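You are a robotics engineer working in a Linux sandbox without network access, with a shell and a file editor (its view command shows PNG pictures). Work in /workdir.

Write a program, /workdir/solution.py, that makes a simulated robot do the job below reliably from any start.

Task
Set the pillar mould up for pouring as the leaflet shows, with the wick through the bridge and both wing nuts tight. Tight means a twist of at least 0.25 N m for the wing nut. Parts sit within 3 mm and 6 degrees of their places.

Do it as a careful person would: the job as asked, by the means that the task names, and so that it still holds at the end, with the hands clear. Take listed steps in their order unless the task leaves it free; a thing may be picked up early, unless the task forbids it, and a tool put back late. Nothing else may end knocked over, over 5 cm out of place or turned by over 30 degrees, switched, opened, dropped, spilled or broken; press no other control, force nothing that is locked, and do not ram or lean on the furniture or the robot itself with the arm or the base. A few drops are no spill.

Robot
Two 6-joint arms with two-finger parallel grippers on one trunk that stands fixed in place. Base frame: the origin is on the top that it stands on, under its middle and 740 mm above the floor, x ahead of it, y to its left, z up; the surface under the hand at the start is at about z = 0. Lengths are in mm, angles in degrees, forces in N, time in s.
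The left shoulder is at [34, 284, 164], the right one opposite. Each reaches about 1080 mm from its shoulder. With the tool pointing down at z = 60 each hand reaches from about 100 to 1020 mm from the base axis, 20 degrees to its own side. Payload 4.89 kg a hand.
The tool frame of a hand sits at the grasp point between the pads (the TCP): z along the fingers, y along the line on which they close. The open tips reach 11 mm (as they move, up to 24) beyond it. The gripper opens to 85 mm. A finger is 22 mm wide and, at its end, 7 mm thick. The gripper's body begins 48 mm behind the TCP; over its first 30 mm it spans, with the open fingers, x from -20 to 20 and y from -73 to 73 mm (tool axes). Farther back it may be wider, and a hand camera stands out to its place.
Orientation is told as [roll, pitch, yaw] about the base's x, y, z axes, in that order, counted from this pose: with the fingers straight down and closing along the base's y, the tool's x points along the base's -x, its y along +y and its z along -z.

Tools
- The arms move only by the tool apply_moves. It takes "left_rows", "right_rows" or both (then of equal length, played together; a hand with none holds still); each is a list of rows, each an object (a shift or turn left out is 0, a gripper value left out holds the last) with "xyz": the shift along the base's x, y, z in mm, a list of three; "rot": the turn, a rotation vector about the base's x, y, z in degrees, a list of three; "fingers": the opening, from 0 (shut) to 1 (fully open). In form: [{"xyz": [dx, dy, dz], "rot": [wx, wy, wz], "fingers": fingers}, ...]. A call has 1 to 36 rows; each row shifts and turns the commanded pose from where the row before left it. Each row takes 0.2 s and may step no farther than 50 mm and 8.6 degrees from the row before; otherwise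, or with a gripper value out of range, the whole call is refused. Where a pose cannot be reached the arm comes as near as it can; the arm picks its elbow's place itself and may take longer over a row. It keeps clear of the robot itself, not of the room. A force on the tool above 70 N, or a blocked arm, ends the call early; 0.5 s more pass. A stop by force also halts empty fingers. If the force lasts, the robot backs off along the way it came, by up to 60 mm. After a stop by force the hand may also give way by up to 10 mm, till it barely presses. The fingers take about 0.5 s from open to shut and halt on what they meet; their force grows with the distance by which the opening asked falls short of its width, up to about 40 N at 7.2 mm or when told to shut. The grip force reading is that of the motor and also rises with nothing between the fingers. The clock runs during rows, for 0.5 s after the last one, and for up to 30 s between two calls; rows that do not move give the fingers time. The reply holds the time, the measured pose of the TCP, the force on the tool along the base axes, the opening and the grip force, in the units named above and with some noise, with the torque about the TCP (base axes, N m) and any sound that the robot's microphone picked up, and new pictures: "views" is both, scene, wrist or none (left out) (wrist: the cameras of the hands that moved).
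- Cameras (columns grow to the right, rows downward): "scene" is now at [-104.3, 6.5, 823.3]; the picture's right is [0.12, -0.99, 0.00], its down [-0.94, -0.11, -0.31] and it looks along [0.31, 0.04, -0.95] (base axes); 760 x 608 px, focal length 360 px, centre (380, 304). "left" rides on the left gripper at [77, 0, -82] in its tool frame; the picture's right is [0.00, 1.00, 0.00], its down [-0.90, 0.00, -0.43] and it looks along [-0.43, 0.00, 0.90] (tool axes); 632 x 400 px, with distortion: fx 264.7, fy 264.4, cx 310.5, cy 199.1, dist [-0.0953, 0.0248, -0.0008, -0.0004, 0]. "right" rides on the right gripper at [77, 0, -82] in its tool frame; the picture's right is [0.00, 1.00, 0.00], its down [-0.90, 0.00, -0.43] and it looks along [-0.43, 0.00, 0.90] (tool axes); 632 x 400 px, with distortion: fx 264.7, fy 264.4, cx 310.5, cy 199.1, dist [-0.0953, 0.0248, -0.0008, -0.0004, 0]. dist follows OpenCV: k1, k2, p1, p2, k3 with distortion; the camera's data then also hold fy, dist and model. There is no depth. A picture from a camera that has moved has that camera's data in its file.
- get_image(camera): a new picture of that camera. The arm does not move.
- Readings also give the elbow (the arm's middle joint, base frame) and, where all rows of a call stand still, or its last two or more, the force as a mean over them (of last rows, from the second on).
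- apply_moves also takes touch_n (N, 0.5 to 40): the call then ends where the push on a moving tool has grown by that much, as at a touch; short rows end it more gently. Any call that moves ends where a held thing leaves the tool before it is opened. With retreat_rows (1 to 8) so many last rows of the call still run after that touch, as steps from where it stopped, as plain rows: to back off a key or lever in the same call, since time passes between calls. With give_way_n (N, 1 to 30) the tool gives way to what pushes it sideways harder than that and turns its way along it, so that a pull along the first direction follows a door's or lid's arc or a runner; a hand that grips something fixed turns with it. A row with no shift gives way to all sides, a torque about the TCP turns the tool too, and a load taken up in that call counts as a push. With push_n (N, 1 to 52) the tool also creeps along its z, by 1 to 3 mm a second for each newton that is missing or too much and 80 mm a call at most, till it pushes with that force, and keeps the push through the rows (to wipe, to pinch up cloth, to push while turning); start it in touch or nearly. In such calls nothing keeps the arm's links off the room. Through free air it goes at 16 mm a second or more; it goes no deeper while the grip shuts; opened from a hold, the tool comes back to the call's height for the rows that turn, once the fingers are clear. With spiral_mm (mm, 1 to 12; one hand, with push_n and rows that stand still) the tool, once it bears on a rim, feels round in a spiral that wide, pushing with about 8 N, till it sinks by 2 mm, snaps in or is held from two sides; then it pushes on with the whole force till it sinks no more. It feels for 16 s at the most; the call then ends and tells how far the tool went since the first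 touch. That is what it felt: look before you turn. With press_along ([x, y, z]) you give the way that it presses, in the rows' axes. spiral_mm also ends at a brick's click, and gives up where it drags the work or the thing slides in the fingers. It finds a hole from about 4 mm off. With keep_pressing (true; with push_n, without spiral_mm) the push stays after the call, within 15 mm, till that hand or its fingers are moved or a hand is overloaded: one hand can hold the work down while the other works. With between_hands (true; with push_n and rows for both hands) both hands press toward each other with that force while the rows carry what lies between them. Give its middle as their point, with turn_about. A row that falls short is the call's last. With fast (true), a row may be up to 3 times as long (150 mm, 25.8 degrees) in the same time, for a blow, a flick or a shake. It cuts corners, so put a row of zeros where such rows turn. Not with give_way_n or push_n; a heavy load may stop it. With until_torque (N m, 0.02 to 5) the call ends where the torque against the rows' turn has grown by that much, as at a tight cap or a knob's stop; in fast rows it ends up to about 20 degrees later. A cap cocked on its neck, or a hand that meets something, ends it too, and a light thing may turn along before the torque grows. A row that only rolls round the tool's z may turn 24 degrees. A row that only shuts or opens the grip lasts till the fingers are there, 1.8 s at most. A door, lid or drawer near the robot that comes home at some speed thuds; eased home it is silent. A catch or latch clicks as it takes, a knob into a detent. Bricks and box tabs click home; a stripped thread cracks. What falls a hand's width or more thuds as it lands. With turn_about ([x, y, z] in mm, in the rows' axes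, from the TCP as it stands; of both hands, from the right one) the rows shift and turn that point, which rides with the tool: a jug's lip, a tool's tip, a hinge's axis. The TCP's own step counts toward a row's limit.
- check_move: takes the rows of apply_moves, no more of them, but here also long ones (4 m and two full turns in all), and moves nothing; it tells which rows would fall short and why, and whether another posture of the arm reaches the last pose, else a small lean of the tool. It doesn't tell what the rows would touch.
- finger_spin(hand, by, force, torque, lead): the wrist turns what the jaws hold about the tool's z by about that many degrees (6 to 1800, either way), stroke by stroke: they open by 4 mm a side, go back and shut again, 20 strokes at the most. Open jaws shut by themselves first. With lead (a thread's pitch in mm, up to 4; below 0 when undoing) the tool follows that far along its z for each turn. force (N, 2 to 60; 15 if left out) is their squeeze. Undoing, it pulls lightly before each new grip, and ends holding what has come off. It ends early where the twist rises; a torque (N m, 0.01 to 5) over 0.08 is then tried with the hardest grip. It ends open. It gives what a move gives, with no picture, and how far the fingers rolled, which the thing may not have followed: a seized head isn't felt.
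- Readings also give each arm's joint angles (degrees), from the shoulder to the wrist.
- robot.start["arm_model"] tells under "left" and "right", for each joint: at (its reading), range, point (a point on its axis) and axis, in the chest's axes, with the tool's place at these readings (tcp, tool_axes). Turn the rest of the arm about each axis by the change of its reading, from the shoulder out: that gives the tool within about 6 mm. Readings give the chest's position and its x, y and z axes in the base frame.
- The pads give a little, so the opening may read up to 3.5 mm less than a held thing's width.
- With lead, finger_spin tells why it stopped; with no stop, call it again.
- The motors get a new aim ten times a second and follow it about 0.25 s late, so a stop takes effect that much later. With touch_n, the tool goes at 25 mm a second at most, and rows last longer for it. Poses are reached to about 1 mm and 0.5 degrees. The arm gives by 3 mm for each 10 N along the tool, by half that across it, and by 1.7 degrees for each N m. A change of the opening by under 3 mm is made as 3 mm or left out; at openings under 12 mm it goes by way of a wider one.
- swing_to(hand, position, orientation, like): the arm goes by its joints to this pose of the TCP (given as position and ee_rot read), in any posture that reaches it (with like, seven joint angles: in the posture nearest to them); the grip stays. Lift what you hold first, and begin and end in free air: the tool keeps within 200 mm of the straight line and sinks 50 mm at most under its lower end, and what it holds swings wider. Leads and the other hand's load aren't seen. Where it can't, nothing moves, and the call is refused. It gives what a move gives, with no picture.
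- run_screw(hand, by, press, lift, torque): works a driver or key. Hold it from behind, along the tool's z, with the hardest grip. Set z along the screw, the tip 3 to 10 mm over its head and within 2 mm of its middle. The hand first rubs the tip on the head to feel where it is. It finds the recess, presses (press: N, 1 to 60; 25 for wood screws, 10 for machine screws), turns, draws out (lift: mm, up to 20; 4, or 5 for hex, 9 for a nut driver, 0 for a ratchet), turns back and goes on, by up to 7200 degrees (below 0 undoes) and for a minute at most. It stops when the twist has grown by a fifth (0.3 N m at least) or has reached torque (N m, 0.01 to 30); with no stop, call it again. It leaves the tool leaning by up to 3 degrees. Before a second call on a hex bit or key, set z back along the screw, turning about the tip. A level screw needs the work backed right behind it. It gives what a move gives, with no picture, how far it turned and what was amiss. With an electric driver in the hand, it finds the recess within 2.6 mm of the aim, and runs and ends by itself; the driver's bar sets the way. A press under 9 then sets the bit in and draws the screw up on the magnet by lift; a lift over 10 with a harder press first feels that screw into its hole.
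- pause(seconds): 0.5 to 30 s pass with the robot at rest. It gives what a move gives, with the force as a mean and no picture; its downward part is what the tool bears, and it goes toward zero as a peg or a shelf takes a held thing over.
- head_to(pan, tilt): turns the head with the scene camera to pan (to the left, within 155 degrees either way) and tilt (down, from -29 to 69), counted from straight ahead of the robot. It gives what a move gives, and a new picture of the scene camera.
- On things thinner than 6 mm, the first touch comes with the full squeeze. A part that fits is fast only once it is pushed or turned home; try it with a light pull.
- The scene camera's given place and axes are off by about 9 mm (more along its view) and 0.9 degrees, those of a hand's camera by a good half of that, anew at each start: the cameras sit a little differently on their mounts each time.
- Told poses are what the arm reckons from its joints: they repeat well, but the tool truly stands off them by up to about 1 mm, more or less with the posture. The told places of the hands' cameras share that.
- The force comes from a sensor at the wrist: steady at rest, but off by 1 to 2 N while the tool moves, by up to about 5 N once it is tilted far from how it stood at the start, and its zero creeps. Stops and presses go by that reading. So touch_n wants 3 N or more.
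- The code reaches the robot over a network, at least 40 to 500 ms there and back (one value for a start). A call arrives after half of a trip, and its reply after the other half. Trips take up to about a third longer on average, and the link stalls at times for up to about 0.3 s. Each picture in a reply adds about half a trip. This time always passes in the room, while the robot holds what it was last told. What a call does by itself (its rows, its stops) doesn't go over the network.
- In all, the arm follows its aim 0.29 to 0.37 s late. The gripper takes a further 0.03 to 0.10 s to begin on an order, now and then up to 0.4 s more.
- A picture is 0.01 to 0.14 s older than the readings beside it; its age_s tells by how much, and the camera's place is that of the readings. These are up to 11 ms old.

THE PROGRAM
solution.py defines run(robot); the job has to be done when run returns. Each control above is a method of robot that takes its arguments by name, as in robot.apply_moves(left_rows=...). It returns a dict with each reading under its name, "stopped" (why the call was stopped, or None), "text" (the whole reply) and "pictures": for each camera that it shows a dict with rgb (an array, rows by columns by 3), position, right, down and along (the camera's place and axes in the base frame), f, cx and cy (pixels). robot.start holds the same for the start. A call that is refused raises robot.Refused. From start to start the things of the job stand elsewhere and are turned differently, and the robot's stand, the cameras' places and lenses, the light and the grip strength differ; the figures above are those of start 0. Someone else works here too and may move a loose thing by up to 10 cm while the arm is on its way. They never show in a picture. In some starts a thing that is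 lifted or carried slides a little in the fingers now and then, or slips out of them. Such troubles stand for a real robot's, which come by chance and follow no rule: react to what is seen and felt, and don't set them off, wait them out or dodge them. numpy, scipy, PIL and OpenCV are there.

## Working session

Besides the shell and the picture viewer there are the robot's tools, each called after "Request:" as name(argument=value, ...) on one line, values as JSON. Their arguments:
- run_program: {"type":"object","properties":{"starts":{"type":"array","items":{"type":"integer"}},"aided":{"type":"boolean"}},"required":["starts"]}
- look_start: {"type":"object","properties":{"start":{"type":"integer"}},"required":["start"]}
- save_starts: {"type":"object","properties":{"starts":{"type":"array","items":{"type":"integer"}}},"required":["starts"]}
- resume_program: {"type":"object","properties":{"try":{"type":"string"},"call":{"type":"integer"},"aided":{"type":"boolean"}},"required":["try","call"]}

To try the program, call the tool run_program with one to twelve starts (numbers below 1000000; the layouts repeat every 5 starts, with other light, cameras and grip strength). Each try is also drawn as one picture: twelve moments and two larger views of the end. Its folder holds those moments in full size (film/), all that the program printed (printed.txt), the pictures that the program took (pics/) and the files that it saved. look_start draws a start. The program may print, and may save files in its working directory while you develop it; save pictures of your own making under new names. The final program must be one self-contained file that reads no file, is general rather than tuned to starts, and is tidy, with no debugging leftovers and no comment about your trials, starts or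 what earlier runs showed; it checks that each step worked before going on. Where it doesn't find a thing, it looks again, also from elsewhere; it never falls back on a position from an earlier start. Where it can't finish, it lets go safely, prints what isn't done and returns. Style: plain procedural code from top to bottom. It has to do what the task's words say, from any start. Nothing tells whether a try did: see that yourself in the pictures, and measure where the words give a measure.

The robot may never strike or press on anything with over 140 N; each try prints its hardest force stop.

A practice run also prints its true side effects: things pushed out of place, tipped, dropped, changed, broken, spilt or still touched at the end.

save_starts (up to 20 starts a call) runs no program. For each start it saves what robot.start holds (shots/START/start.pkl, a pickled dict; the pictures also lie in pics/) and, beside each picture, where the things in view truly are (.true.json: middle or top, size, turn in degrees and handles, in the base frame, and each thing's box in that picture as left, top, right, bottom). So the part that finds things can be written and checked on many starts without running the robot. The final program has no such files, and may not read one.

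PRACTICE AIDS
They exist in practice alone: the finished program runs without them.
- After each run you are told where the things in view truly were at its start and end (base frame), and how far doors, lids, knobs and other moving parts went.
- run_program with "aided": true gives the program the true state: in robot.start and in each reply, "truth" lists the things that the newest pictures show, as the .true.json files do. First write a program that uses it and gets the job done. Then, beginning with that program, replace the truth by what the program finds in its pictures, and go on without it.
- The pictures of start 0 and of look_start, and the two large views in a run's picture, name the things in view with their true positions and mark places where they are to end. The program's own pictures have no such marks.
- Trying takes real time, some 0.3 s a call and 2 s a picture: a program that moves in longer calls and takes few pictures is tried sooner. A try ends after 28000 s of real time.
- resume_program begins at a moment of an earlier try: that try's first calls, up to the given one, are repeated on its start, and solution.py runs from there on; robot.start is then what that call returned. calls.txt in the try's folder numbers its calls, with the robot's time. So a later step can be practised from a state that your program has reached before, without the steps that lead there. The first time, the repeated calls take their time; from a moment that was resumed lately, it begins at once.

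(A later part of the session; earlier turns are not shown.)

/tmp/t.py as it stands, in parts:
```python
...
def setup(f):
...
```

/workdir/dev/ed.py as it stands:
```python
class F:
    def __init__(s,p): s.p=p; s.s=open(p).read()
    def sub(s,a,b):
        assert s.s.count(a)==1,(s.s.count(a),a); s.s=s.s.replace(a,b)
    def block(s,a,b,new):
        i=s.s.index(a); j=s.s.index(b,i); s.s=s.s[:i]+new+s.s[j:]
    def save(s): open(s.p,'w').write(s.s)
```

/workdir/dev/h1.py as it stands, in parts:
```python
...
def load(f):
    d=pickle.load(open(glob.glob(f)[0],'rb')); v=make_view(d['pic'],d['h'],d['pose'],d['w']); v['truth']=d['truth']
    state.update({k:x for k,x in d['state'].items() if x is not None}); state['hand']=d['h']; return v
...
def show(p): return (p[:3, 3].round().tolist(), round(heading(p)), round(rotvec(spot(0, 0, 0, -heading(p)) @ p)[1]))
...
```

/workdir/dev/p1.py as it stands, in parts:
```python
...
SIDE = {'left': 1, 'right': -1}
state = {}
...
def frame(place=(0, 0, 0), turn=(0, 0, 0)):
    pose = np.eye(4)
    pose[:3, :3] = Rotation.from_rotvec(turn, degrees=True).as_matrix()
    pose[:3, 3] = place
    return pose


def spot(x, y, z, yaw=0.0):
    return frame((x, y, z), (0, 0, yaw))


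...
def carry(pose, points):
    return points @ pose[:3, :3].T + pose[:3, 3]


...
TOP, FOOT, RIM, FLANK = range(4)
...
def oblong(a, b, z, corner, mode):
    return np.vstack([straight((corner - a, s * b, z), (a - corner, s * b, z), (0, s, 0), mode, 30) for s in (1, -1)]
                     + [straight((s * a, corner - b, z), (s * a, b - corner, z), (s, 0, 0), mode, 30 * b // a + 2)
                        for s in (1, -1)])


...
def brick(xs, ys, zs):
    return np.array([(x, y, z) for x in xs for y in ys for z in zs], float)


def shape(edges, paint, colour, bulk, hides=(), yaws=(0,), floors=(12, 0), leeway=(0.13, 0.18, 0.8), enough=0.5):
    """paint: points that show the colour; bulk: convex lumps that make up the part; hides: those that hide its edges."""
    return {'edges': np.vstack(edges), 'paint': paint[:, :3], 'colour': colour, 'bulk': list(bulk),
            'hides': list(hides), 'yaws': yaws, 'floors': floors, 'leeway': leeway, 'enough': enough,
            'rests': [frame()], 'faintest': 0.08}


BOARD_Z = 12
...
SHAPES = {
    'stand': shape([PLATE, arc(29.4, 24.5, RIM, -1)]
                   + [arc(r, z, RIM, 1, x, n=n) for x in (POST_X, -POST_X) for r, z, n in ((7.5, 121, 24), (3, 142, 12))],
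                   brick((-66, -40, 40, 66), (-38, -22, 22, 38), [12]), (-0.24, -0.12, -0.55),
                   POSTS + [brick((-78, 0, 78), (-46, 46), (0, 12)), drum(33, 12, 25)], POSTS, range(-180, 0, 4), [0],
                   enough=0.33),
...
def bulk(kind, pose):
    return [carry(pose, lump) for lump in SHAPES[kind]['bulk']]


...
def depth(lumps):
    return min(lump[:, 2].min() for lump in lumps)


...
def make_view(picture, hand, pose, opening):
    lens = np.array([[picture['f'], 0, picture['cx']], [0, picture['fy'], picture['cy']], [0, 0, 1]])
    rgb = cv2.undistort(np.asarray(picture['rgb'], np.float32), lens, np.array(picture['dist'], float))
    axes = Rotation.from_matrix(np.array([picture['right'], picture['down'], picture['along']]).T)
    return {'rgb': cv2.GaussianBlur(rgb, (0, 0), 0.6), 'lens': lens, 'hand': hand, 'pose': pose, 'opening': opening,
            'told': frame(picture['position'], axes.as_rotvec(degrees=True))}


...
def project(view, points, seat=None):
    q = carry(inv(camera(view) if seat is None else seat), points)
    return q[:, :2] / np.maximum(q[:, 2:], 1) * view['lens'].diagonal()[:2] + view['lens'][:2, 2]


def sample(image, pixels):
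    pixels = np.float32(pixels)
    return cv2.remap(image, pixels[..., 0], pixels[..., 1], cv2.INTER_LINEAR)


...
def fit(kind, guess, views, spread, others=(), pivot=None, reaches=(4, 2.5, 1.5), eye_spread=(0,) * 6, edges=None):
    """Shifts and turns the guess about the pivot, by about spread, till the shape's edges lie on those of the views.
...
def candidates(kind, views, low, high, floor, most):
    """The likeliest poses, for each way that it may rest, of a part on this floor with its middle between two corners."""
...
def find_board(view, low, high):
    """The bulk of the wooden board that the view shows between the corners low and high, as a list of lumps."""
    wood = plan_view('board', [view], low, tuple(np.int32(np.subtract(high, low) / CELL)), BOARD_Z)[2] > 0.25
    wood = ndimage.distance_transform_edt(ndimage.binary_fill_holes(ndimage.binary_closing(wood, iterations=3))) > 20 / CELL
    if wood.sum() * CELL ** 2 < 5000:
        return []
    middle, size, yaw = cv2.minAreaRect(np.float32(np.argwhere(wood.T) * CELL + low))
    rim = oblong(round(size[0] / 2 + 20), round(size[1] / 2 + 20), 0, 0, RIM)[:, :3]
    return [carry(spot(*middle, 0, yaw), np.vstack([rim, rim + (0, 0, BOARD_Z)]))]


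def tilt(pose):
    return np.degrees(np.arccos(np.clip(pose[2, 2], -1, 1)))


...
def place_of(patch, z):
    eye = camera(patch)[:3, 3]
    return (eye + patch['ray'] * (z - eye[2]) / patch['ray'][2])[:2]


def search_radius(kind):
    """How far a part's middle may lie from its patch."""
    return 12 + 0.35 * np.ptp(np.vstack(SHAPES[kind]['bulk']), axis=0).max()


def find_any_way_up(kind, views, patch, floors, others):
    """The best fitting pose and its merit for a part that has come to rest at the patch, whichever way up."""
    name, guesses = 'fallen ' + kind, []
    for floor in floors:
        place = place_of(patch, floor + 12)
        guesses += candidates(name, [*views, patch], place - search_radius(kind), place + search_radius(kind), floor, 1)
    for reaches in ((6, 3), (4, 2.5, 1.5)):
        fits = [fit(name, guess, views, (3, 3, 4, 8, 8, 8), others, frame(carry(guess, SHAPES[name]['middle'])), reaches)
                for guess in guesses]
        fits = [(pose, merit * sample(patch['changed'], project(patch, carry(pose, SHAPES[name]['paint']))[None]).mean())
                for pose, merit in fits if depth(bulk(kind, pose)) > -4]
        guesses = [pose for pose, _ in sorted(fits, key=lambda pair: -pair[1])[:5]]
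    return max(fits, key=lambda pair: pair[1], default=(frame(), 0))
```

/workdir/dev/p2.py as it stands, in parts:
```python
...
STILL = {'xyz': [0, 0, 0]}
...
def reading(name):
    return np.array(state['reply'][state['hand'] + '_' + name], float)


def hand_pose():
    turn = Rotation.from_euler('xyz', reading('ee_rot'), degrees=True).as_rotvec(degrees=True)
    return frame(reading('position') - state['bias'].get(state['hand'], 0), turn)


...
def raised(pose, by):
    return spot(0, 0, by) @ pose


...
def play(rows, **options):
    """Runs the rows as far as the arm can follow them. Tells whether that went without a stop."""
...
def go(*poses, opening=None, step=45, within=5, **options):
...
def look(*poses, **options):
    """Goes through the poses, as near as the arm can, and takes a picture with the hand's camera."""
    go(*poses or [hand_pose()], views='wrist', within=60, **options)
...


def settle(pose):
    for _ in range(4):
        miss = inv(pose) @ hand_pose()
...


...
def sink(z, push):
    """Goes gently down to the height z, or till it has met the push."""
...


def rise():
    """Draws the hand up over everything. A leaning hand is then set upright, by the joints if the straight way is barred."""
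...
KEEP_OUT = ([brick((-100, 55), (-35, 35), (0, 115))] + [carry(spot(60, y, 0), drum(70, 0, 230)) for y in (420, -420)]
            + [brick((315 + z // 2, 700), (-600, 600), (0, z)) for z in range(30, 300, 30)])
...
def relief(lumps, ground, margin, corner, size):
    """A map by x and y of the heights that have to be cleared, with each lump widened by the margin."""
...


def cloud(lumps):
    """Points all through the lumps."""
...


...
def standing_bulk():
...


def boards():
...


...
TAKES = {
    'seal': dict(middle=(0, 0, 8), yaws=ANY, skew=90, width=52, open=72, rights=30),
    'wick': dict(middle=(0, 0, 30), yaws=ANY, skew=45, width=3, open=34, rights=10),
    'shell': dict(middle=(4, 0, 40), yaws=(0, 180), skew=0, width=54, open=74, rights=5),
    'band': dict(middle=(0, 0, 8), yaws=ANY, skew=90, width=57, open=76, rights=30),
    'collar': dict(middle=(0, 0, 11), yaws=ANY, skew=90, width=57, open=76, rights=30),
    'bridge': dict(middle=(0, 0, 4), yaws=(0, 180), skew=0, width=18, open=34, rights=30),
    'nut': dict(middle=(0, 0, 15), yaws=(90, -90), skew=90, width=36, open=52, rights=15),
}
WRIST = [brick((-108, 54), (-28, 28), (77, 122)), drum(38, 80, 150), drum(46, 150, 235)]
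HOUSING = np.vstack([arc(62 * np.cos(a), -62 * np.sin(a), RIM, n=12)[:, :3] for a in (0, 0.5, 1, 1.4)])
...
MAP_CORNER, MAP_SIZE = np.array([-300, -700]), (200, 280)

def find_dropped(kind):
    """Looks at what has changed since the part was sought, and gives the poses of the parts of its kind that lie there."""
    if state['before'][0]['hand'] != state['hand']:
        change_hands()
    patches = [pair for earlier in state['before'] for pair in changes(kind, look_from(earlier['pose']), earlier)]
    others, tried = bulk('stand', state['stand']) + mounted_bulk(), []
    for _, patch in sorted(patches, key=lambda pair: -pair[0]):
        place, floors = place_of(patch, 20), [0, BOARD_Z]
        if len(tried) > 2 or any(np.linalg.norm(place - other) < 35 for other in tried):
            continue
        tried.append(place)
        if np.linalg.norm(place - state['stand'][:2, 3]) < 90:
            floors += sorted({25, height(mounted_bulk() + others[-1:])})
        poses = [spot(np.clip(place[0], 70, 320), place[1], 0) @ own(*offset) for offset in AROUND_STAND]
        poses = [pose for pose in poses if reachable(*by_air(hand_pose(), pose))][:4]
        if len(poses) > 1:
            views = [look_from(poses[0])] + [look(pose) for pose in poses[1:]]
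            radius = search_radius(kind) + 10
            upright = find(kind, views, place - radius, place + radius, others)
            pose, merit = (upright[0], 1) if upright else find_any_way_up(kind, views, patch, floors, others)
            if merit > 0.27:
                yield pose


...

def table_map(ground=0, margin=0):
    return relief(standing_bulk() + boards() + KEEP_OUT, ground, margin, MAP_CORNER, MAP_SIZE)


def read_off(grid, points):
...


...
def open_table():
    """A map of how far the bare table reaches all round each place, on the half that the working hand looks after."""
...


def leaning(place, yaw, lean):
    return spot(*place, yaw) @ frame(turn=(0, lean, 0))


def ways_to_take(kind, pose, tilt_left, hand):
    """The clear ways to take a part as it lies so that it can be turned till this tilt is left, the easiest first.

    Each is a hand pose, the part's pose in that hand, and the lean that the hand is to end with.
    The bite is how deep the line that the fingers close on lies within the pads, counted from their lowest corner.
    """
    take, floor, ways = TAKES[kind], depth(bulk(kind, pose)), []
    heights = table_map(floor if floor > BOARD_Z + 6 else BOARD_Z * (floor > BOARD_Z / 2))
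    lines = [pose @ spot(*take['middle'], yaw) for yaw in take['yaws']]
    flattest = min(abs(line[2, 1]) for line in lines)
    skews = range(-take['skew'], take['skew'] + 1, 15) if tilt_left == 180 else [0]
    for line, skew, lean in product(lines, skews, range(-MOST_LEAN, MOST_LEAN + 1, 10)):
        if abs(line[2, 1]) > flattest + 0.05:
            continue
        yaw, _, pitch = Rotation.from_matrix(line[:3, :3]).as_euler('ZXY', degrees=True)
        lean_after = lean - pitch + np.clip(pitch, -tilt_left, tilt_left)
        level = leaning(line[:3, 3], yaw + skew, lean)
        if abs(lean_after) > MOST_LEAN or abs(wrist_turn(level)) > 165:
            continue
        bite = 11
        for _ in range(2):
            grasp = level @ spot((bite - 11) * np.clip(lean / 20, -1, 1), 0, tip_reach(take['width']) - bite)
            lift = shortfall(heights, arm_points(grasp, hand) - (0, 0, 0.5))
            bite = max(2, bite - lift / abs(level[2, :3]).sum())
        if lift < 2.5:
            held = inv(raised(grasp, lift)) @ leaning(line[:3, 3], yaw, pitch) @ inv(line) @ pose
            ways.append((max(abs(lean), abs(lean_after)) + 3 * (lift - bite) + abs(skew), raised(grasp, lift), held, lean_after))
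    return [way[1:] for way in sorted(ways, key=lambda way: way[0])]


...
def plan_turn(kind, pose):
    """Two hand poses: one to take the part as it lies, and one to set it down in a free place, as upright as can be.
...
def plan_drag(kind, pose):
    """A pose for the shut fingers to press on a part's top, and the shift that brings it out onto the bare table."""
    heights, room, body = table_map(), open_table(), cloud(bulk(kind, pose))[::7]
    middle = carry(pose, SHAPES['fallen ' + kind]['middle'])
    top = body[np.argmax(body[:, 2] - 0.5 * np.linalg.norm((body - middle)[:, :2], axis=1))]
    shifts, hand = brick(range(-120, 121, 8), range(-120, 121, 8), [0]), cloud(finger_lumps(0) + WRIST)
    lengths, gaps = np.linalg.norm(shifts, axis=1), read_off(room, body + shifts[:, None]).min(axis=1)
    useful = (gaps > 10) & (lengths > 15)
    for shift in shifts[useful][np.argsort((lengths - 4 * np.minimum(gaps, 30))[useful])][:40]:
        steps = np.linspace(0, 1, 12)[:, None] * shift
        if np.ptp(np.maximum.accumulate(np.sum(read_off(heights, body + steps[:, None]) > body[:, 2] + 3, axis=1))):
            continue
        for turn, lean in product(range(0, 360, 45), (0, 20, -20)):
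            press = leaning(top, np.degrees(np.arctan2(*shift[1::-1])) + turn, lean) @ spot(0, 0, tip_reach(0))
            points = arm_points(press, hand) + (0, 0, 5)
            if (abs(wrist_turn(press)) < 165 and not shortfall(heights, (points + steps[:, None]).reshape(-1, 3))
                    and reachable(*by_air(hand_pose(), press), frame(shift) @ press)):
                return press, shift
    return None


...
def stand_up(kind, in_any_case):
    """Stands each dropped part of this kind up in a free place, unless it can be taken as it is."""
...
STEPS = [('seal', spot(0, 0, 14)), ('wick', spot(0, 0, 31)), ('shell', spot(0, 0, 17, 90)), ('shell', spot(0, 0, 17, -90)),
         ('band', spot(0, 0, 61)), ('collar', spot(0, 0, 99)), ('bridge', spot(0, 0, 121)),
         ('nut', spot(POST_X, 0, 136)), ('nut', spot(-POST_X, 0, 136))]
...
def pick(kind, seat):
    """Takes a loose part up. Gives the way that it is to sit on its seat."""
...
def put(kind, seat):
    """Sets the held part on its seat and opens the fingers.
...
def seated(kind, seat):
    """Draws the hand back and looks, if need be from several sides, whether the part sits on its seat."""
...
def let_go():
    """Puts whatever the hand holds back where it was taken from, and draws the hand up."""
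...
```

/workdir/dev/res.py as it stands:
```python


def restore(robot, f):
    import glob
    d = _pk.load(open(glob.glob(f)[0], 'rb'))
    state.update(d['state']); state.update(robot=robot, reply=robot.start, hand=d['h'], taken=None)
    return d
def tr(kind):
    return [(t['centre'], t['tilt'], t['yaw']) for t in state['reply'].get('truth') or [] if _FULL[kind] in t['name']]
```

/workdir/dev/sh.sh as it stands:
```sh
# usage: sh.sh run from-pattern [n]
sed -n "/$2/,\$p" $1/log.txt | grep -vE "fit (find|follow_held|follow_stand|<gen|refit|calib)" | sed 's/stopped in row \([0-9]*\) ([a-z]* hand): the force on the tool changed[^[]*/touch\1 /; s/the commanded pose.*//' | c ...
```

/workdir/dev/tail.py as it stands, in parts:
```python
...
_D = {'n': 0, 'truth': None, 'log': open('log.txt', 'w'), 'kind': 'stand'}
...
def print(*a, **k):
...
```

```bash
cd /workdir/dev; cat > /tmp/e.py <<'E'
from ed import F
f=F('p2.py')
f.sub("width=36, open=52, rights=15","width=36, open=52, rights=5")
f.sub("""    heights, room, body = table_map(), open_table(), cloud(bulk(kind, pose))[::7]
    middle = carry(pose, SHAPES['fallen ' + kind]['middle'])
    top = body[np.argmax(body[:, 2] - 0.5 * np.linalg.norm((body - middle)[:, :2], axis=1))]
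""","""    heights, room, body = table_map(), open_table(), cloud(bulk(kind, pose))
    middle = carry(pose, SHAPES['fallen ' + kind]['middle'])
    top, body = body[np.argmax(body[:, 2] - 0.5 * np.linalg.norm((body - middle)[:, :2], axis=1))], body[::7]
""")
f.sub("for turn, lean in product(range(0, 360, 45), (0, 20, -20)):","for lean, turn in product((0, 20, -20), range(0, 360, 45)):")
f.save()
E
PYTHONPATH=. python /tmp/e.py; cd ../runs; head -5 047_start117/calls.txt | cut -c1-150; grep -nE "70[0-9]\.[0-9]" 047_start117/calls.txt | cut -c1-150; echo; grep -n "LOOK" 047_start107/log.txt | sed -n '38,76p' | cut -c1-60; tail -3 047_start107/calls.txt | cut -c1-100; cat ../dev/x5.py
```

```text
1 2.2 s apply_moves
2 3.6 s apply_moves
3 5.8 s apply_moves
4 7.2 s apply_moves
5 13.3 s apply_moves
300:300 702.7 s apply_moves
301:301 704.5 s apply_moves
302:302 708.6 s apply_moves

152:LOOK 037_shell_put t 264.9 [174.1  26.  146.5] yaw 91 w 
164:LOOK 038_shell_seated t 286.2 [148.7  25.5 200. ] yaw 92
169:LOOK 039_shell_look_from t 289.9 [150.  230.1 290.2] yaw
174:LOOK 040_shell_look_from t 298.1 [150.7 -20.3 289.7] yaw
176:LOOK 041_shell_pick t 302.8 [148.7 307.3 207.1] yaw 98 w
177:LOOK 042_shell_pick t 305.3 [191.6 288.1 150.4] yaw 100 
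183:LOOK 043_shell_pick t 313.6 [191.9 288.4 116.3] yaw 99 w
186:LOOK 044_shell_pick t 321.7 [191.8 288.4 116.4] yaw 99 w
191:LOOK 045_shell_seated t 345.5 [148.9  25.4 200.4] yaw -3
194:LOOK 046_shell_seated t 350.2 [148.3  24.6 199.5] yaw 7 
197:LOOK 047_shell_seated t 356.3 [148.2  25.  200.3] yaw 10
200:LOOK 048_shell_look_from t 359.8 [149.7 229.4 289.8] yaw
202:LOOK 049_shell_look_from t 363.1 [151.3 -19.6 290. ] yaw
204:LOOK 050_shell_look_from t 368.9 [158.6 168.1 200.8] yaw
205:LOOK 051_shell_find_dropped t 371.6 [157.9 128.5 190.3] 
206:LOOK 052_shell_find_dropped t 374.3 [147.9 238.1 199.6] 
207:LOOK 053_shell_find_dropped t 376.8 [168.7 218.6 240. ] 
216:LOOK 054_shell_seated t 428.0 [149.2  25.3 200.7] yaw 0 
219:LOOK 055_shell_seated t 429.7 [148.2  25.2 199.2] yaw 7 
222:LOOK 056_shell_seated t 435.8 [148.4  24.9 200.9] yaw 10
225:LOOK 057_shell_look_from t 439.2 [149.9 229.9 289.7] yaw
227:LOOK 058_shell_look_from t 442.7 [150.8 -20.  289. ] yaw
229:LOOK 059_shell_look_from t 448.5 [158.1 158.2 199.8] yaw
230:LOOK 060_shell_find_dropped t 451.2 [158.7 119.4 190.3] 
231:LOOK 061_shell_find_dropped t 454.0 [148.1 228.4 200.2] 
232:LOOK 062_shell_find_dropped t 456.5 [168.1 209.7 239.8] 
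243:LOOK 063_shell_seated t 506.5 [148.6  24.4 200. ] yaw 0 
246:LOOK 064_shell_seated t 508.1 [148.1  25.3 200.2] yaw 7 
249:LOOK 065_shell_seated t 514.1 [148.3  24.9 200. ] yaw 10
252:LOOK 066_shell_look_from t 517.6 [150.3 230.3 290.3] yaw
254:LOOK 067_shell_look_from t 521.0 [150.5 -20.  289.4] yaw
256:LOOK 068_shell_look_from t 526.7 [153.2 146.6 200.4] yaw
257:LOOK 069_shell_find_dropped t 529.4 [152.7 107.1 189. ] 
258:LOOK 070_shell_find_dropped t 532.2 [142.  217.1 200.3] 
259:LOOK 071_shell_find_dropped t 534.7 [162.6 197.8 239.8] 
266:LOOK 072_shell_seated t 577.9 [148.4  26.4 200.3] yaw 0 
269:LOOK 073_shell_seated t 579.6 [148.1  25.  200.4] yaw 7 
272:LOOK 074_shell_seated t 585.6 [150.6  24.5 199.8] yaw 10
275:LOOK 075_shell_look_from t 589.0 [149.4 230.9 289.9] yaw
300 805.1 s apply_moves
301 817.5 s apply_moves
302 820.1 s apply_moves

# ======== repeated drops of one kind, skipping the steps before it
_R = {'reach': Counter(), 'turns': 0}
_reach2, _turn_up = reachable, turn_up
class _Enough(Exception): pass
def reachable(*p):
    ok = _reach2(*p); _R['reach'][_sys._getframe(1).f_code.co_name, len(p), ok] += 1; return ok
def turn_up(kind, pose):
    _R['reach'].clear(); _R['turns'] += 1
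    if _R['turns'] > 6: raise _Enough('turns')
    try: _turn_up(kind, pose)
    finally: _log('   REACH', dict(_R['reach']))
def run(robot):
    state.update(robot=robot, reply=robot.start, bias={}, eye={}, white={}, mounted=[], loose=[], bumps=[], vacant=[], taken=None)
    rng = np.random.default_rng(int(abs(robot.start['left_position'][0] * 10)) + SEED)
    get_ready()
    for kind, seat in STEPS[:STEP]: mount(kind, seat)
    kind, seat = STEPS[STEP]; _D['kind'] = kind; _log('===== DROPS')
    state.update({'half turns': 0, 'before': [], 'left at': None, 'misses': 0})
    n = -1
    for _ in range(DROPS + 6):
        try:
            if state['before']: stand_up(kind, state['bumps'])
            w = pick(kind, seat); n += 1; _R['turns'] = 0
            print('PICKED', n); state['bumps'] = []
            if n == DROPS: break
            goal = hand_for(at_height(w, HOLDS[kind]['entry'] + 7))
            way = low_way(kind, goal); m = rng.integers(2, int(len(way) * REACH))
            play([row for row in rows_through(way[:m], 22) if np.linalg.norm([*row['xyz'], *row.get('rot', [])]) > 0.5])
            H = hand_pose(); lean = rng.choice([-1, 1]) * LEAN
            go(raised(H, UP + 1))
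            T = hand_pose() @ frame(turn=(0, lean, 0)); hs = relief(standing_bulk() + KEEP_OUT, 12, 10, MAP_CORNER, MAP_SIZE)
            for T in [spot(*T[:3, 3], heading(T) + a) @ frame(turn=(0, lean, 0)) for a in (0, 180, 45, -45, 90, -90)]:
                if abs(wrist_turn(T)) < 160 and shortfall(hs, arm_points(T, cloud(finger_lumps(60) + WRIST))) == 0 and reachable(at_height(hand_pose(), 280), at_height(T, 280), T):
                    go(at_height(hand_pose(), 280), at_height(T, 280), T, within=20); break
            play([{'fingers': min(1, (reading('gripper_width') + 14) / 85)}, STILL, STILL, STILL]); go(raised(hand_pose(), 100))
            _log('INJECT', kind, H[:3, 3], 'lean', lean); state['taken'] = None
        except (RuntimeError, robot.Refused) as e:
            print('error', e); let_go()
        except _Enough as e:
            print('ENOUGH', e); break
    let_go()
```

```bash
cd /workdir/dev; grep -E " 57[0-9]\.[0-9] s" ../runs/047_start107/calls.txt; cat > /tmp/x6.py <<'E'


def _view(f):
    import glob
    d = _pk.load(open(glob.glob(f)[0], 'rb')); return make_view(d['pic'], d['h'], d['pose'], d['w'])
def run(robot):
    import traceback
    state.update(boards={'left': [], 'right': []}, bumps=[], misses=0)
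    state['left at'] = None
    left = robot.start['left_position'][0] > 0
    R = '/workdir/runs/047_start117/' if left else '/workdir/runs/047_start107/'
    restore(robot, R + ('100_*' if left else '072_*'))
    state['before'] = [_view(R + n + '_*') for n in (('094', '095') if left else ('039', '040'))]
    side = SIDE[state['hand']]
    state['boards'][state['hand']] = find_board(state['before'][0], (-40, min(90 * side, -430 * side)), (340, max(90 * side, -430 * side)))
    kind, seat = STEPS[len(state['mounted'])]; _D['kind'] = kind
    for _ in range(3):
        try:
            rise(); stand_up(kind, False)
            put(kind, pick(kind, seat)); print('seated', seated(kind, seat)); break
        except (RuntimeError, robot.Refused) as e:
            print('error', e); let_go()
E
cat p1.py p2.py tail.py res.py /tmp/x6.py > ../solution.py; python -m py_compile ../solution.py
```

```text
221 571.4 s apply_moves
222 573.3 s apply_moves
223 577.9 s apply_moves
224 579.6 s apply_moves
```

Request:
resume_program(try="047_start117", call=302, aided=true)

```text
start 117: the program ran to its end; ended at 952 s after 98 calls; force stops 0; side effects: none; picture: runs/049_start117/film.png
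truly, at the start (base frame, mm): mould stand middle [148.0, 25.0, 71.0], turned -90.0 degrees; pink mould seal middle [89.0, 267.0, 23.0], turned -81.0 degrees; long wick middle [102.0, 184.0, 66.0], turned -81.0 degrees; mould shell middle [183.0, 287.0, 57.0], turned -81.0 degrees; mould shell middle [196.0, 200.0, 57.0], turned -81.0 degrees; orange clamp band middle [99.0, -139.0, 20.0], turned -87.0 degrees; blue pouring collar middle [104.0, -231.0, 23.0], turned -87.0 degrees; wick bridge middle [188.0, -180.0, 24.0], turned -87.0 degrees; wing nut middle [28.0, -149.0, 22.0], turned -87.0 degrees; wing nut middle [32.0, -229.0, 22.0], turned -87.0 degrees; pillar mould leaflet middle [482.0, -74.0, 133.0], turned -82.0 degrees
truly, at the end (base frame, mm): mould stand middle [148.0, 25.0, 71.0], turned -90.0 degrees; pink mould seal middle [148.0, 25.0, 25.0], turned -91.0 degrees; long wick middle [147.0, 25.0, 85.0], turned -119.0 degrees; mould shell middle [134.0, 25.0, 62.0], turned 90.0 degrees; mould shell middle [161.0, 25.0, 62.0], turned -90.0 degrees; orange clamp band middle [148.0, 26.0, 69.0], turned -133.0 degrees; blue pouring collar middle [148.0, 25.0, 110.0], turned -132.0 degrees; wick bridge middle [148.0, 25.0, 125.0], turned -89.0 degrees; wing nut middle [28.0, -149.0, 22.0], turned -87.0 degrees; wing nut middle [32.0, -229.0, 22.0], turned -87.0 degrees; shell board middle [146.0, 237.0, 7.0], turned -81.0 degrees; collar board middle [110.0, -184.0, 11.0], turned -87.0 degrees; pillar mould leaflet middle [482.0, -74.0, 133.0], turned -82.0 degrees
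error the fingers met something on their way down
bridge: it lies tilted by 0 degrees; setting it right
seated True
```

```bash
cd /workdir/runs; sh ../dev/sh.sh 049_start117 "LOOK 000" 70 | grep -v "look_from\|find_dropped"
```

```text
   CHANGES [(2356, [229.0, -147.0])] [([230.0, -152.0, 4.0], 0)]
   CHANGES [(955, [227.0, -136.0])] [([230.0, -152.0, 4.0], 0)]
   PLAN bridge yaw -86 lean [0. 0. 0.] gap 36
LOOK 007_bridge_pick t 741.8 [ 272.7 -174.6  175.8] yaw -87 w 40.2
LOOK 008_bridge_pick t 744.7 [ 229.3 -151.3   80.4] yaw -88 w 40.2
   come_down 6 touch6 [ 230.7 -151.8   42.2] yaw -87 F [1.7 0.7 1.6] Tz 0.01 w 40.2 
TROUBLE ( error the fingers met something on their way down
   CHANGES [(2267, [229.0, -148.0])] [([230.0, -152.0, 4.0], 0)]
   CHANGES [(25, [140.0, 105.0]), (942, [227.0, -136.0])] [([230.0, -152.0, 4.0], 0)]
TROUBLE ( bridge: it lies tilted by 0 degrees; setting it right
   TURN none
   DRAG (array([ 231. , -152. ,   31.7]), 78, array([ 24., 112.,   0.]))
   sink 23 touch18 [ 231.1 -152.9   32. ] yaw 78 F [0.2 1.  1.1] Tz 0.00 w 0.0 
   drag 23 ok [254.2 -39.9  31.7] yaw 78 F [ 0.3 -1.   5.7] Tz 0.00 w 0.0 
   CHANGES [(687, [253.0, -101.0])] [([253.0, -41.0, 4.0], 0)]
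   CHANGES [(35, [139.0, 104.0]), (1519, [248.0, -26.0])] [([253.0, -41.0, 4.0], 0)]
   ANY bridge at [138.9 104.3] q 0.05 [197.7  42.7 171.1] tilt 27 xz -0.36 [([253.0, -41.0, 4.0], 0)]
   PLAN bridge yaw -86 lean [0. 0. 0.] gap 20
LOOK 033_bridge_pick t 899.2 [296.3 -61.9 175.1] yaw -87 w 40.2
LOOK 034_bridge_pick t 901.9 [254.8 -33.4  80.3] yaw -84 w 40.2
   come_down 6 ok [254.2 -40.2  37.6] yaw -87 F [1.2 0.4 0.4] Tz 0.01 w 40.2 
   sink 12 ok [254.2 -40.2  25.3] yaw -87 F [0.4 1.  0.9] Tz -0.01 w 40.2 
LOOK 035_bridge_pick t 909.8 [254.2 -40.2  25.5] yaw -87 w 40.2
   grip 3 ok [252.9 -40.1  26.4] yaw -86 F [0.3 0.5 0.2] Tz 0.00 w 17.8 
LOOK 036_bridge_pick t 917.3 [252.9 -40.1  26.4] yaw -86 w 17.8
   fit pick bridge q 0.74 [252.9 -40.8   0. ] moved [ 0.1  0.  -0. ] [-0. -0. -0.] err [0.9 0.2 0. ] yaw -0 tilt 0
   WAY bridge ground 20 [48, 81, 98, 139, 150, 160, 161, 161]
   bring 18 ok [149.4  26.6 186.4] yaw -90 F [ 1.6  0.7 -0.7] Tz -0.01 w 17.8 
LOOK 037_bridge_put t 931.6 [149.5  26.6 186.2] yaw -90 w 17.8
   HELD bridge [  1.1  -0.1 -26.5] [ 0.2 -0.2 -0. ] true [  1.6  -0.5 -26.2] yaw 0 tilt 0
LOOK 038_bridge_put t 934.9 [148.5  26.2 176. ] yaw -89 w 17.8
   HELD bridge [  0.8  -0.2 -26.6] [ 0.2 -0.2 -0. ] true [  1.4  -0.4 -27. ] yaw 0 tilt 0
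   sink 32 touch32 [148.6  25.9 147.3] yaw -89 F [1.5 0.6 0. ] Tz -0.01 w 17.8 
   grip 3 ok [148.6  25.9 147.2] yaw -89 F [1.4 0.5 0.4] Tz -0.01 w 39.9 
LOOK 039_bridge_seated t 951.5 [147.9  26.4 199.9] yaw -89 w 39.9
   fit seated bridge q 0.70 [147.9  25.1 120.8] moved [ 0.6 -0.4 -0.2] [0.  0.  0.1] err [-0.1  0.1 -0.2] yaw -1 tilt 0
TROUBLE ( seated True
```

Request:
resume_program(try="047_start107", call=223, aided=true)

```text
start 107: the program ran to its end; ended at 960 s after 119 calls; force stops 0; side effects: none; picture: runs/050_start107/film.png
truly, at the start (base frame, mm): mould stand middle [148.0, 25.0, 71.0], turned -90.0 degrees; pink mould seal middle [89.0, 267.0, 23.0], turned -81.0 degrees; long wick middle [102.0, 184.0, 66.0], turned -81.0 degrees; mould shell middle [183.0, 287.0, 57.0], turned -81.0 degrees; mould shell middle [196.0, 200.0, 57.0], turned -81.0 degrees; orange clamp band middle [99.0, -139.0, 20.0], turned -87.0 degrees; blue pouring collar middle [104.0, -231.0, 23.0], turned -87.0 degrees; wick bridge middle [188.0, -180.0, 24.0], turned -87.0 degrees; wing nut middle [28.0, -149.0, 22.0], turned -87.0 degrees; wing nut middle [32.0, -229.0, 22.0], turned -87.0 degrees; pillar mould leaflet middle [483.0, -77.0, 133.0], turned -82.0 degrees
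truly, at the end (base frame, mm): mould stand middle [148.0, 25.0, 71.0], turned -90.0 degrees; pink mould seal middle [147.0, 25.0, 25.0], turned -92.0 degrees; long wick middle [147.0, 25.0, 85.0], turned -120.0 degrees; mould shell middle [255.0, 113.0, 14.0], turned 105.0 degrees; mould shell middle [161.0, 26.0, 62.0], turned -88.0 degrees; orange clamp band middle [99.0, -139.0, 20.0], turned -87.0 degrees; blue pouring collar middle [104.0, -231.0, 23.0], turned -87.0 degrees; wick bridge middle [188.0, -180.0, 24.0], turned -87.0 degrees; wing nut middle [28.0, -149.0, 22.0], turned -87.0 degrees; wing nut middle [32.0, -229.0, 22.0], turned -87.0 degrees; shell board middle [146.0, 237.0, 7.0], turned -81.0 degrees; pillar mould leaflet middle [483.0, -77.0, 133.0], turned -82.0 degrees; collar board middle [110.0, -184.0, 11.0], turned -87.0 degrees
truly, parts that move: room door lever turns from 0 (shut) to 40 (open) degrees: -0 at the start, -0 to -0 on the way, -0 at the end
shell: it lies tilted by 87 degrees; setting it right
shell: it lies tilted by 86 degrees; setting it right
shell: it lies tilted by 92 degrees; setting it right
error the fingers met something on their way down
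shell: it lies tilted by 91 degrees; setting it right
error it is not where it was seen
shell: it lies tilted by 94 degrees; setting it right
error the fingers met something on their way down
```

```bash
cd /workdir/runs; sh ../dev/sh.sh 050_start107 "LOOK 000" 170 | grep -v "look_from\|find_dropped"
```

```text
   CHANGES [(3547, [132.0, 147.0]), (553, [265.0, 315.0]), (297, [185.0, 339.0])] [([135.0, 153.0, 20.0], 91), ([161.0, 26.0, 62.0], 0)]
   CHANGES [(1445, [132.0, 143.0]), (600, [187.0, 369.0])] [([135.0, 153.0, 20.0], 91), ([161.0, 26.0, 62.0], 0)]
   ANY shell at [132.4 147.2] q 0.44 [135.7 152.6  18.3] tilt 87 xz 1.00 [([135.0, 153.0, 20.0], 91), ([161.0, 26.0, 62.0], 0)]
TROUBLE ( shell: it lies tilted by 87 degrees; setting it right
   TURN none
   DRAG (array([137. , 153. ,  55.7]), 75, array([120., -32.,   0.]))
   sink 23 touch15 [136.8 152.9  57.9] yaw 75 F [0.5 0.4 1.8] Tz -0.02 w 0.0 
   drag 25 ok [256.7 120.2  51.5] yaw 75 F [0.4 0.3 0.8] Tz -0.02 w 0.0 
   CHANGES [(4864, [231.0, 127.0]), (550, [264.0, 315.0]), (300, [186.0, 339.0])] [([235.0, 126.0, 14.0], 90), ([161.0, 26.0, 62.0], 0)]
   CHANGES [(28, [-114.0, -2.0]), (1923, [229.0, 111.0]), (586, [186.0, 369.0])] [([235.0, 126.0, 14.0], 90), ([161.0, 26.0, 62.0], 0)]
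   ANY shell at [230.5 127.2] q 0.34 [234.9 133.2  21.8] tilt 86 xz 1.00 [([235.0, 126.0, 14.0], 90), ([161.0, 26.0, 62.0], 0)]
TROUBLE ( shell: it lies tilted by 86 degrees; setting it right
   TURN none
   DRAG (array([233. , 133. ,  58.7]), -34, array([ 24., -16.,   0.]))
   sink 23 ok [233.4 133.5  51.5] yaw -34 F [0.7 0.1 0.8] Tz -0.01 w 0.0 
   drag 6 ok [257.4 118.3  50.6] yaw -34 F [-2.1  1.1  5.5] Tz -0.05 w 0.0 
   CHANGES [(4836, [250.0, 120.0]), (556, [264.0, 316.0]), (307, [186.0, 339.0])] [([255.0, 113.0, 14.0], 90), ([161.0, 26.0, 62.0], 0)]
   CHANGES [(2167, [246.0, 99.0]), (585, [186.0, 369.0])] [([255.0, 113.0, 14.0], 90), ([161.0, 26.0, 62.0], 0)]
   ANY shell at [249.5 119.8] q 0.32 [256.1 112.9  20.4] tilt 92 xz 0.96 [([255.0, 113.0, 14.0], 90), ([161.0, 26.0, 62.0], 0)]
TROUBLE ( shell: it lies tilted by 92 degrees; setting it right
   TURN ([261.0, 117.0, 30.0], 16, -25) ([273.0, 127.0, 41.0], 136, 62)
   come_down 26 touch14 [260.4 117.8 100.5] yaw 16 F [-0.9  1.3  0.2] Tz -0.12 w 74.3 
TROUBLE ( error the fingers met something on their way down
   CHANGES [(4811, [250.0, 120.0]), (546, [264.0, 315.0]), (300, [185.0, 339.0])] [([255.0, 113.0, 14.0], 90), ([161.0, 26.0, 62.0], 0)]
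   CHANGES [(2198, [245.0, 99.0]), (591, [186.0, 369.0])] [([255.0, 113.0, 14.0], 90), ([161.0, 26.0, 62.0], 0)]
   ANY shell at [249.6 119.6] q 0.39 [255.3 114.6  11.4] tilt 91 xz 1.00 [([255.0, 113.0, 14.0], 90), ([161.0, 26.0, 62.0], 0)]
TROUBLE ( shell: it lies tilted by 91 degrees; setting it right
   TURN none
   DRAG None
   ANY shell at [186.5 369. ] q 0.16 [188.7 380.   18.7] tilt 101 xz -0.96 [([255.0, 113.0, 14.0], 90), ([161.0, 26.0, 62.0], 0)]
   ANY shell at [264.  315.1] q 0.16 [238.9 313.9  27.6] tilt 90 xz 0.91 [([255.0, 113.0, 14.0], 90), ([161.0, 26.0, 62.0], 0)]
   PLAN shell yaw -6 lean [0. 0. 0.] gap 58
LOOK 038_shell_pick t 892.2 [ 132.3 -194.7  206.8] yaw -6 w 23.9
LOOK 039_shell_pick t 895.6 [  73.7 -233.1  150.1] yaw -50 w 23.9
TROUBLE ( error it is not where it was seen
   CHANGES [(4688, [250.0, 121.0]), (572, [264.0, 315.0]), (314, [186.0, 339.0])] [([255.0, 113.0, 14.0], 90), ([161.0, 26.0, 62.0], 0)]
   CHANGES [(2212, [245.0, 99.0]), (584, [186.0, 369.0])] [([255.0, 113.0, 14.0], 90), ([161.0, 26.0, 62.0], 0)]
   ANY shell at [250.4 121.3] q 0.36 [254.8 114.7  14.6] tilt 94 xz 1.00 [([255.0, 113.0, 14.0], 90), ([161.0, 26.0, 62.0], 0)]
TROUBLE ( shell: it lies tilted by 94 degrees; setting it right
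   TURN ([251.0, 114.0, 27.0], 16, -15) ([178.0, 197.0, 37.0], 16, -19)
   come_down 27 touch17 [251.1 113.9  83.8] yaw 15 F [0.9 1.4 0.9] Tz -0.03 w 74.3 
TROUBLE ( error the fingers met something on their way down
```

```bash
cd /workdir/dev; cat > /tmp/e.py <<'E'
from ed import F
f=F('p1.py')
i=f.s.index("def find_any_way_up("); f.s=f.s[:i].rstrip()+"\n"
f.sub("""    rim = oblong(round(size[0] / 2 + 20), round(size[1] / 2 + 20), 0, 0, RIM)[:, :3]
    return [carry(spot(*middle, 0, yaw), np.vstack([rim, rim + (0, 0, BOARD_Z)]))]
""","""    return [carry(spot(*middle, 0, yaw), slab(size[0] / 2 + 20, size[1] / 2 + 20, BOARD_Z))]
""")
f.sub("""def shape(edges,""","""def slab(a, b, high):
    return brick(*(np.linspace(-half, half, int(half / 5)) for half in (a, b)), (0, high))


def shape(edges,""")
f.sub("brick((-78, 0, 78), (-46, 46), (0, 12))","slab(78, 46, 12)")
f.save()
f=F('p2.py')
f.sub("WRIST = [brick((-108, 54), (-28, 28), (77, 122)),","WRIST = [brick((-108, -85, -60, 54), (-28, 0, 28), (77, 122)),")
i=f.s.index("def table_map("); j=f.s.index("def leaning(")
maps=f.s[i:j]; f.s=f.s[:i]+f.s[j:]
f.sub("def find_dropped(kind):",maps+'''def rested(kind, pose, heights):
    """The pose, raised or lowered so that the part neither floats over what lies under it nor sinks into that."""
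    body = np.vstack(bulk(kind, pose))
    under, lowest = read_off(heights, body), body[:, 2].min()
    return raised(pose, np.clip(lowest, under.min(), under.max()) - lowest)


def find_any_way_up(kind, views, patch, floors, others):
    """The best fitting pose and its merit for a part that has come to rest at the patch, whichever way up."""
    name, heights, guesses = 'fallen ' + kind, table_map(), []
    for floor in floors:
        place = place_of(patch, floor + 12)
        guesses += candidates(name, [*views, patch], place - search_radius(kind), place + search_radius(kind), floor, 1)
    for reaches, rise_by in (((6, 3), 3), ((4, 2.5, 1.5), 1)):
        fits = [fit(name, guess, views, (3, 3, rise_by, 8, 8, 8), others, frame(carry(guess, SHAPES[name]['middle'])), reaches)
                for guess in guesses]
        fits = [(rested(kind, pose, heights), merit * (1 - 0.03 * abs(rested(kind, pose, heights) - pose)[2, 3])
                 * sample(patch['changed'], project(patch, carry(pose, SHAPES[name]['paint']))[None]).mean())
                for pose, merit in fits]
        guesses = [pose for pose, _ in sorted(fits, key=lambda pair: -pair[1])[:5]]
    return max(fits, key=lambda pair: pair[1], default=(frame(), 0))


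def find_dropped(kind):''')
f.sub("""    take, floor, ways = TAKES[kind], depth(bulk(kind, pose)), []
    heights = table_map(floor if floor > BOARD_Z + 6 else BOARD_Z * (floor > BOARD_Z / 2))
""","""    take, heights, ways = TAKES[kind], table_map(), []
""")
f.sub("""def table_map(ground=0, margin=0):
    return relief(standing_bulk() + boards() + KEEP_OUT, ground, margin, MAP_CORNER, MAP_SIZE)""","""def table_map(margin=0):
    return relief(standing_bulk() + boards() + KEEP_OUT, 0, margin, MAP_CORNER, MAP_SIZE)""")
f.save()
E
PYTHONPATH=. python /tmp/e.py; cd ..; cat > /tmp/n.py <<'E'
exec(open('/tmp/t.py').read().split("def one(")[0])
def one(f):
    try: a=setup(f)
    except Exception as e: return None
    t=a['t']; k=a['kind']
    if t is None or np.linalg.norm(t['centre'][:2]-place_of(a['patch'],20))>45: return None
    if not boards(): state['boards']=pickle.load(open(glob.glob(os.path.dirname(f)+'/000_*.pkl')[0],'rb'))['state'].get('boards') or state['boards']
    M,q=find_any_way_up(k,a['vs'],a['patch'],a['floors'],a['others']); mid=SHAPES['fallen '+k]['middle']; m=carry(M,mid)
    r=plan_turn(k,M) if q>0.27 else 0
    return '%s %s true %3d | old %3.0f %.2f %s | new %3.0f q %.2f %s %s'%(f[14:-4],k,t['tilt'],tilt(a['pose']),a['q'],carry(a['pose'],mid)-t['centre'],tilt(M),q,m-t['centre'],r and [show(p)[2] for p in r])
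with Pool(2) as p:
    for r in p.imap(one,sorted(sum([glob.glob('/workdir/runs/'+g) for g in sys.argv[1:]],[]))):
        if r: print(r,flush=True)
E
OMP_NUM_THREADS=1 timeout 570 python /tmp/n.py '050*/any_*.pkl' '04[47]*/any_*.pkl' '040*/any_*.pkl' '039*/any_*.pkl' | cut -c1-150
```

```text
039_start20/any_028 nut true  90 | old  89 0.39 [-1.5  0.8  1.2] | new  89 q 0.39 [-1.4  0.8  0.2] [-15, -15]
039_start20/any_034 nut true  90 | old  89 0.40 [-1.3  0.9 -0.5] | new  88 q 0.39 [-1.3  0.9  0.3] [15, 15]
039_start20/any_040 nut true  90 | old  89 0.40 [-1.2  0.7 -0.6] | new  89 q 0.39 [-1.3  0.7  0.2] [15, 15]
040_start21/any_089 nut true 180 | old  23 0.33 [ 1.8  0.7 -1.1] | new 167 q 0.37 [1.1 0.1 1. ] [15, 15]
040_start21/any_095 nut true  90 | old  89 0.30 [-0.3 -0.1  0.2] | new  89 q 0.31 [-0.2 -0.1  0.2] [-5, -5]
040_start21/any_101 nut true 121 | old  99 0.36 [1.4 0.9 0.2] | new  99 q 0.35 [1.4 0.9 0.9] [-5, -5]
040_start21/any_107 nut true  90 | old  98 0.44 [ 0.8  0.3 -0. ] | new  99 q 0.43 [ 0.8  0.3 -0. ] [-25, -16]
040_start21/any_135 nut true  90 | old  95 0.35 [ 0.2 -0.5 -1.3] | new  96 q 0.36 [ 0.  -0.2  1.8] [15, 15]
040_start21/any_141 nut true  90 | old  95 0.36 [-0.4 -0.6  1.5] | new  95 q 0.37 [-0.4 -0.6  1.4] [-5, -5]
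040_start21/any_147 nut true  90 | old 100 0.38 [ 1.1 -0.4  1.6] | new 101 q 0.37 [ 1.1 -0.4  1.6] [15, 15]
040_start21/any_153 nut true  90 | old  99 0.39 [ 1.   0.5 -0.4] | new  99 q 0.39 [ 1.   0.4 -0. ] [15, 15]
040_start21/any_159 nut true  90 | old  96 0.41 [0.7 0.1 1.4] | new  97 q 0.40 [0.7 0.1 1.5] [25, 25]
040_start23/any_100 nut true  90 | old  92 0.41 [-1.1 -0.1  1.4] | new  92 q 0.39 [-1.1 -0.1 -0. ] [-25, 62]
040_start24/any_105 nut true  90 | old  96 0.40 [-0.6 -1.6 -0.7] | new  96 q 0.39 [-0.6 -1.6  0. ] [-35, 61]
040_start24/any_115 nut true  90 | old  96 0.38 [-0.4 -1.7  0.9] | new  96 q 0.38 [-0.4 -1.7  0.6] [-35, 61]
044_start104/any_028 seal true  25 | old  24 0.73 [-1.   0.8  0.4] | new  24 q 0.71 [-1.   0.7  0.5] None
044_start107/any_095 nut true  90 | old  89 0.38 [-0.5 -0.5  0.1] | new  89 q 0.38 [-0.5 -0.5  0.2] [-45, 43]
047_start107/any_054 shell true  90 | old  91 0.60 [ 2.6 -4.2 -2.7] | new  91 q 0.61 [ 2.6 -4.2 -2.6] [45, -47]
047_start107/any_063 shell true  89 | old  90 0.60 [ 3.2 -3.7 -3.3] | new  90 q 0.59 [ 3.  -3.7 -3. ] [45, -45]
047_start107/any_072 shell true  91 | old  92 0.52 [ 1.1 -0.3 -1. ] | new  92 q 0.46 [ 1.2 -0.4  2.3] [45, -47]
047_start107/any_081 shell true  91 | old  92 0.56 [ 1.2 -0.3 -1.6] | new  92 q 0.54 [-0.2  3.2 -1.2] None
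047_start107/any_090 shell true  91 | old  92 0.54 [ 1.2 -0.  -1.6] | new  92 q 0.49 [1.2 0.  1.4] None
047_start107/any_099 shell true  91 | old  88 0.45 [ 1.  -0.6 -3.4] | new  87 q 0.44 [ 0.7  0.  -2.9] None
047_start107/any_108 shell true  91 | old  86 0.43 [ 0.6 -0.1 -1.7] | new  86 q 0.43 [ 0.6 -0.1 -1.2] None
047_start107/any_117 shell true  91 | old  88 0.45 [ 1.1 -0.6 -3. ] | new  88 q 0.46 [ 0.9 -0.3 -2.6] None
047_start118/any_131 nut true 121 | old  93 0.35 [-1.6  1.   1.8] | new  93 q 0.33 [-1.6  1.   0.9] [5, 2]
050_start107/any_006 shell true  91 | old  87 0.44 [ 0.7 -0.4 -1.7] | new  87 q 0.44 [ 0.7 -0.4 -1.7] None
050_start107/any_012 shell true  90 | old  86 0.34 [-0.1  7.2  7.8] | new  92 q 0.36 [0.3 0.9 3.1] None
050_start107/any_018 shell true  90 | old  92 0.32 [ 1.1 -0.1  6.4] | new  92 q 0.37 [0.2 0.8 2.5] [5, 7]
050_start107/any_024 shell true  90 | old  91 0.39 [ 0.3  1.6 -2.6] | new  92 q 0.34 [0.  1.9 1.7] [25, -62]
050_start107/any_046 shell true  90 | old  94 0.36 [-0.2  1.7  0.6] | new  92 q 0.32 [0.2 2.3 3.5] [25, -62]
```

```bash
cd /workdir/dev; grep -E " 9[12][0-9]\.[0-9] s" ../runs/047_start116/calls.txt; cat > /tmp/x6.py <<'E'


def run(robot):
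    state.update(boards={'left': [], 'right': []}, bumps=[], misses=0)
    restore(robot, '/workdir/runs/047_start116/107_*')
    _D['kind'] = 'nut'
    def rep(tag):
        r = state['reply']; print(tag, hand_pose()[:3, 3].round(1), reading('wrist_force'), r['stopped'], r['t'], [l[:200] for l in r['text'].split('\n') if 'spiral' in l or 'sank' in l or 'touch' in l])
    def tru(tag):
        look(); print(tag, [(t['name'][:8], t['centre'], t['tilt']) for t in state['reply']['truth'] if 'nut' in t['name'] or 'stand' in t['name']])
    H = hand_pose()
    for dx, dy in ((-0.9, -1.2), (2.5, 0), (0, 3), (-0.3, 0.9), (-3, 1.5)):
        settle(spot(dx, dy, 0) @ H)
        sink(158, 4); rep('sunk')
        play([STILL] * 2, push_n=6, spiral_mm=3); rep('spiral'); tru('  truth')
        play([{'xyz': [0, 0, 2]}] * 7, touch_n=8); rep('up')
        go(H, step=3); tru('  truth')
E
cat p1.py p2.py tail.py res.py /tmp/x6.py > ../solution.py; python -m py_compile ../solution.py
```

```text
368 913.5 s apply_moves
369 914.7 s apply_moves
370 916.2 s apply_moves
371 917.7 s apply_moves
372 919.4 s apply_moves
373 920.5 s apply_moves
374 921.5 s apply_moves
375 922.6 s apply_moves
376 926.2 s apply_moves
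377 928.1 s apply_moves
378 929.2 s apply_moves
```

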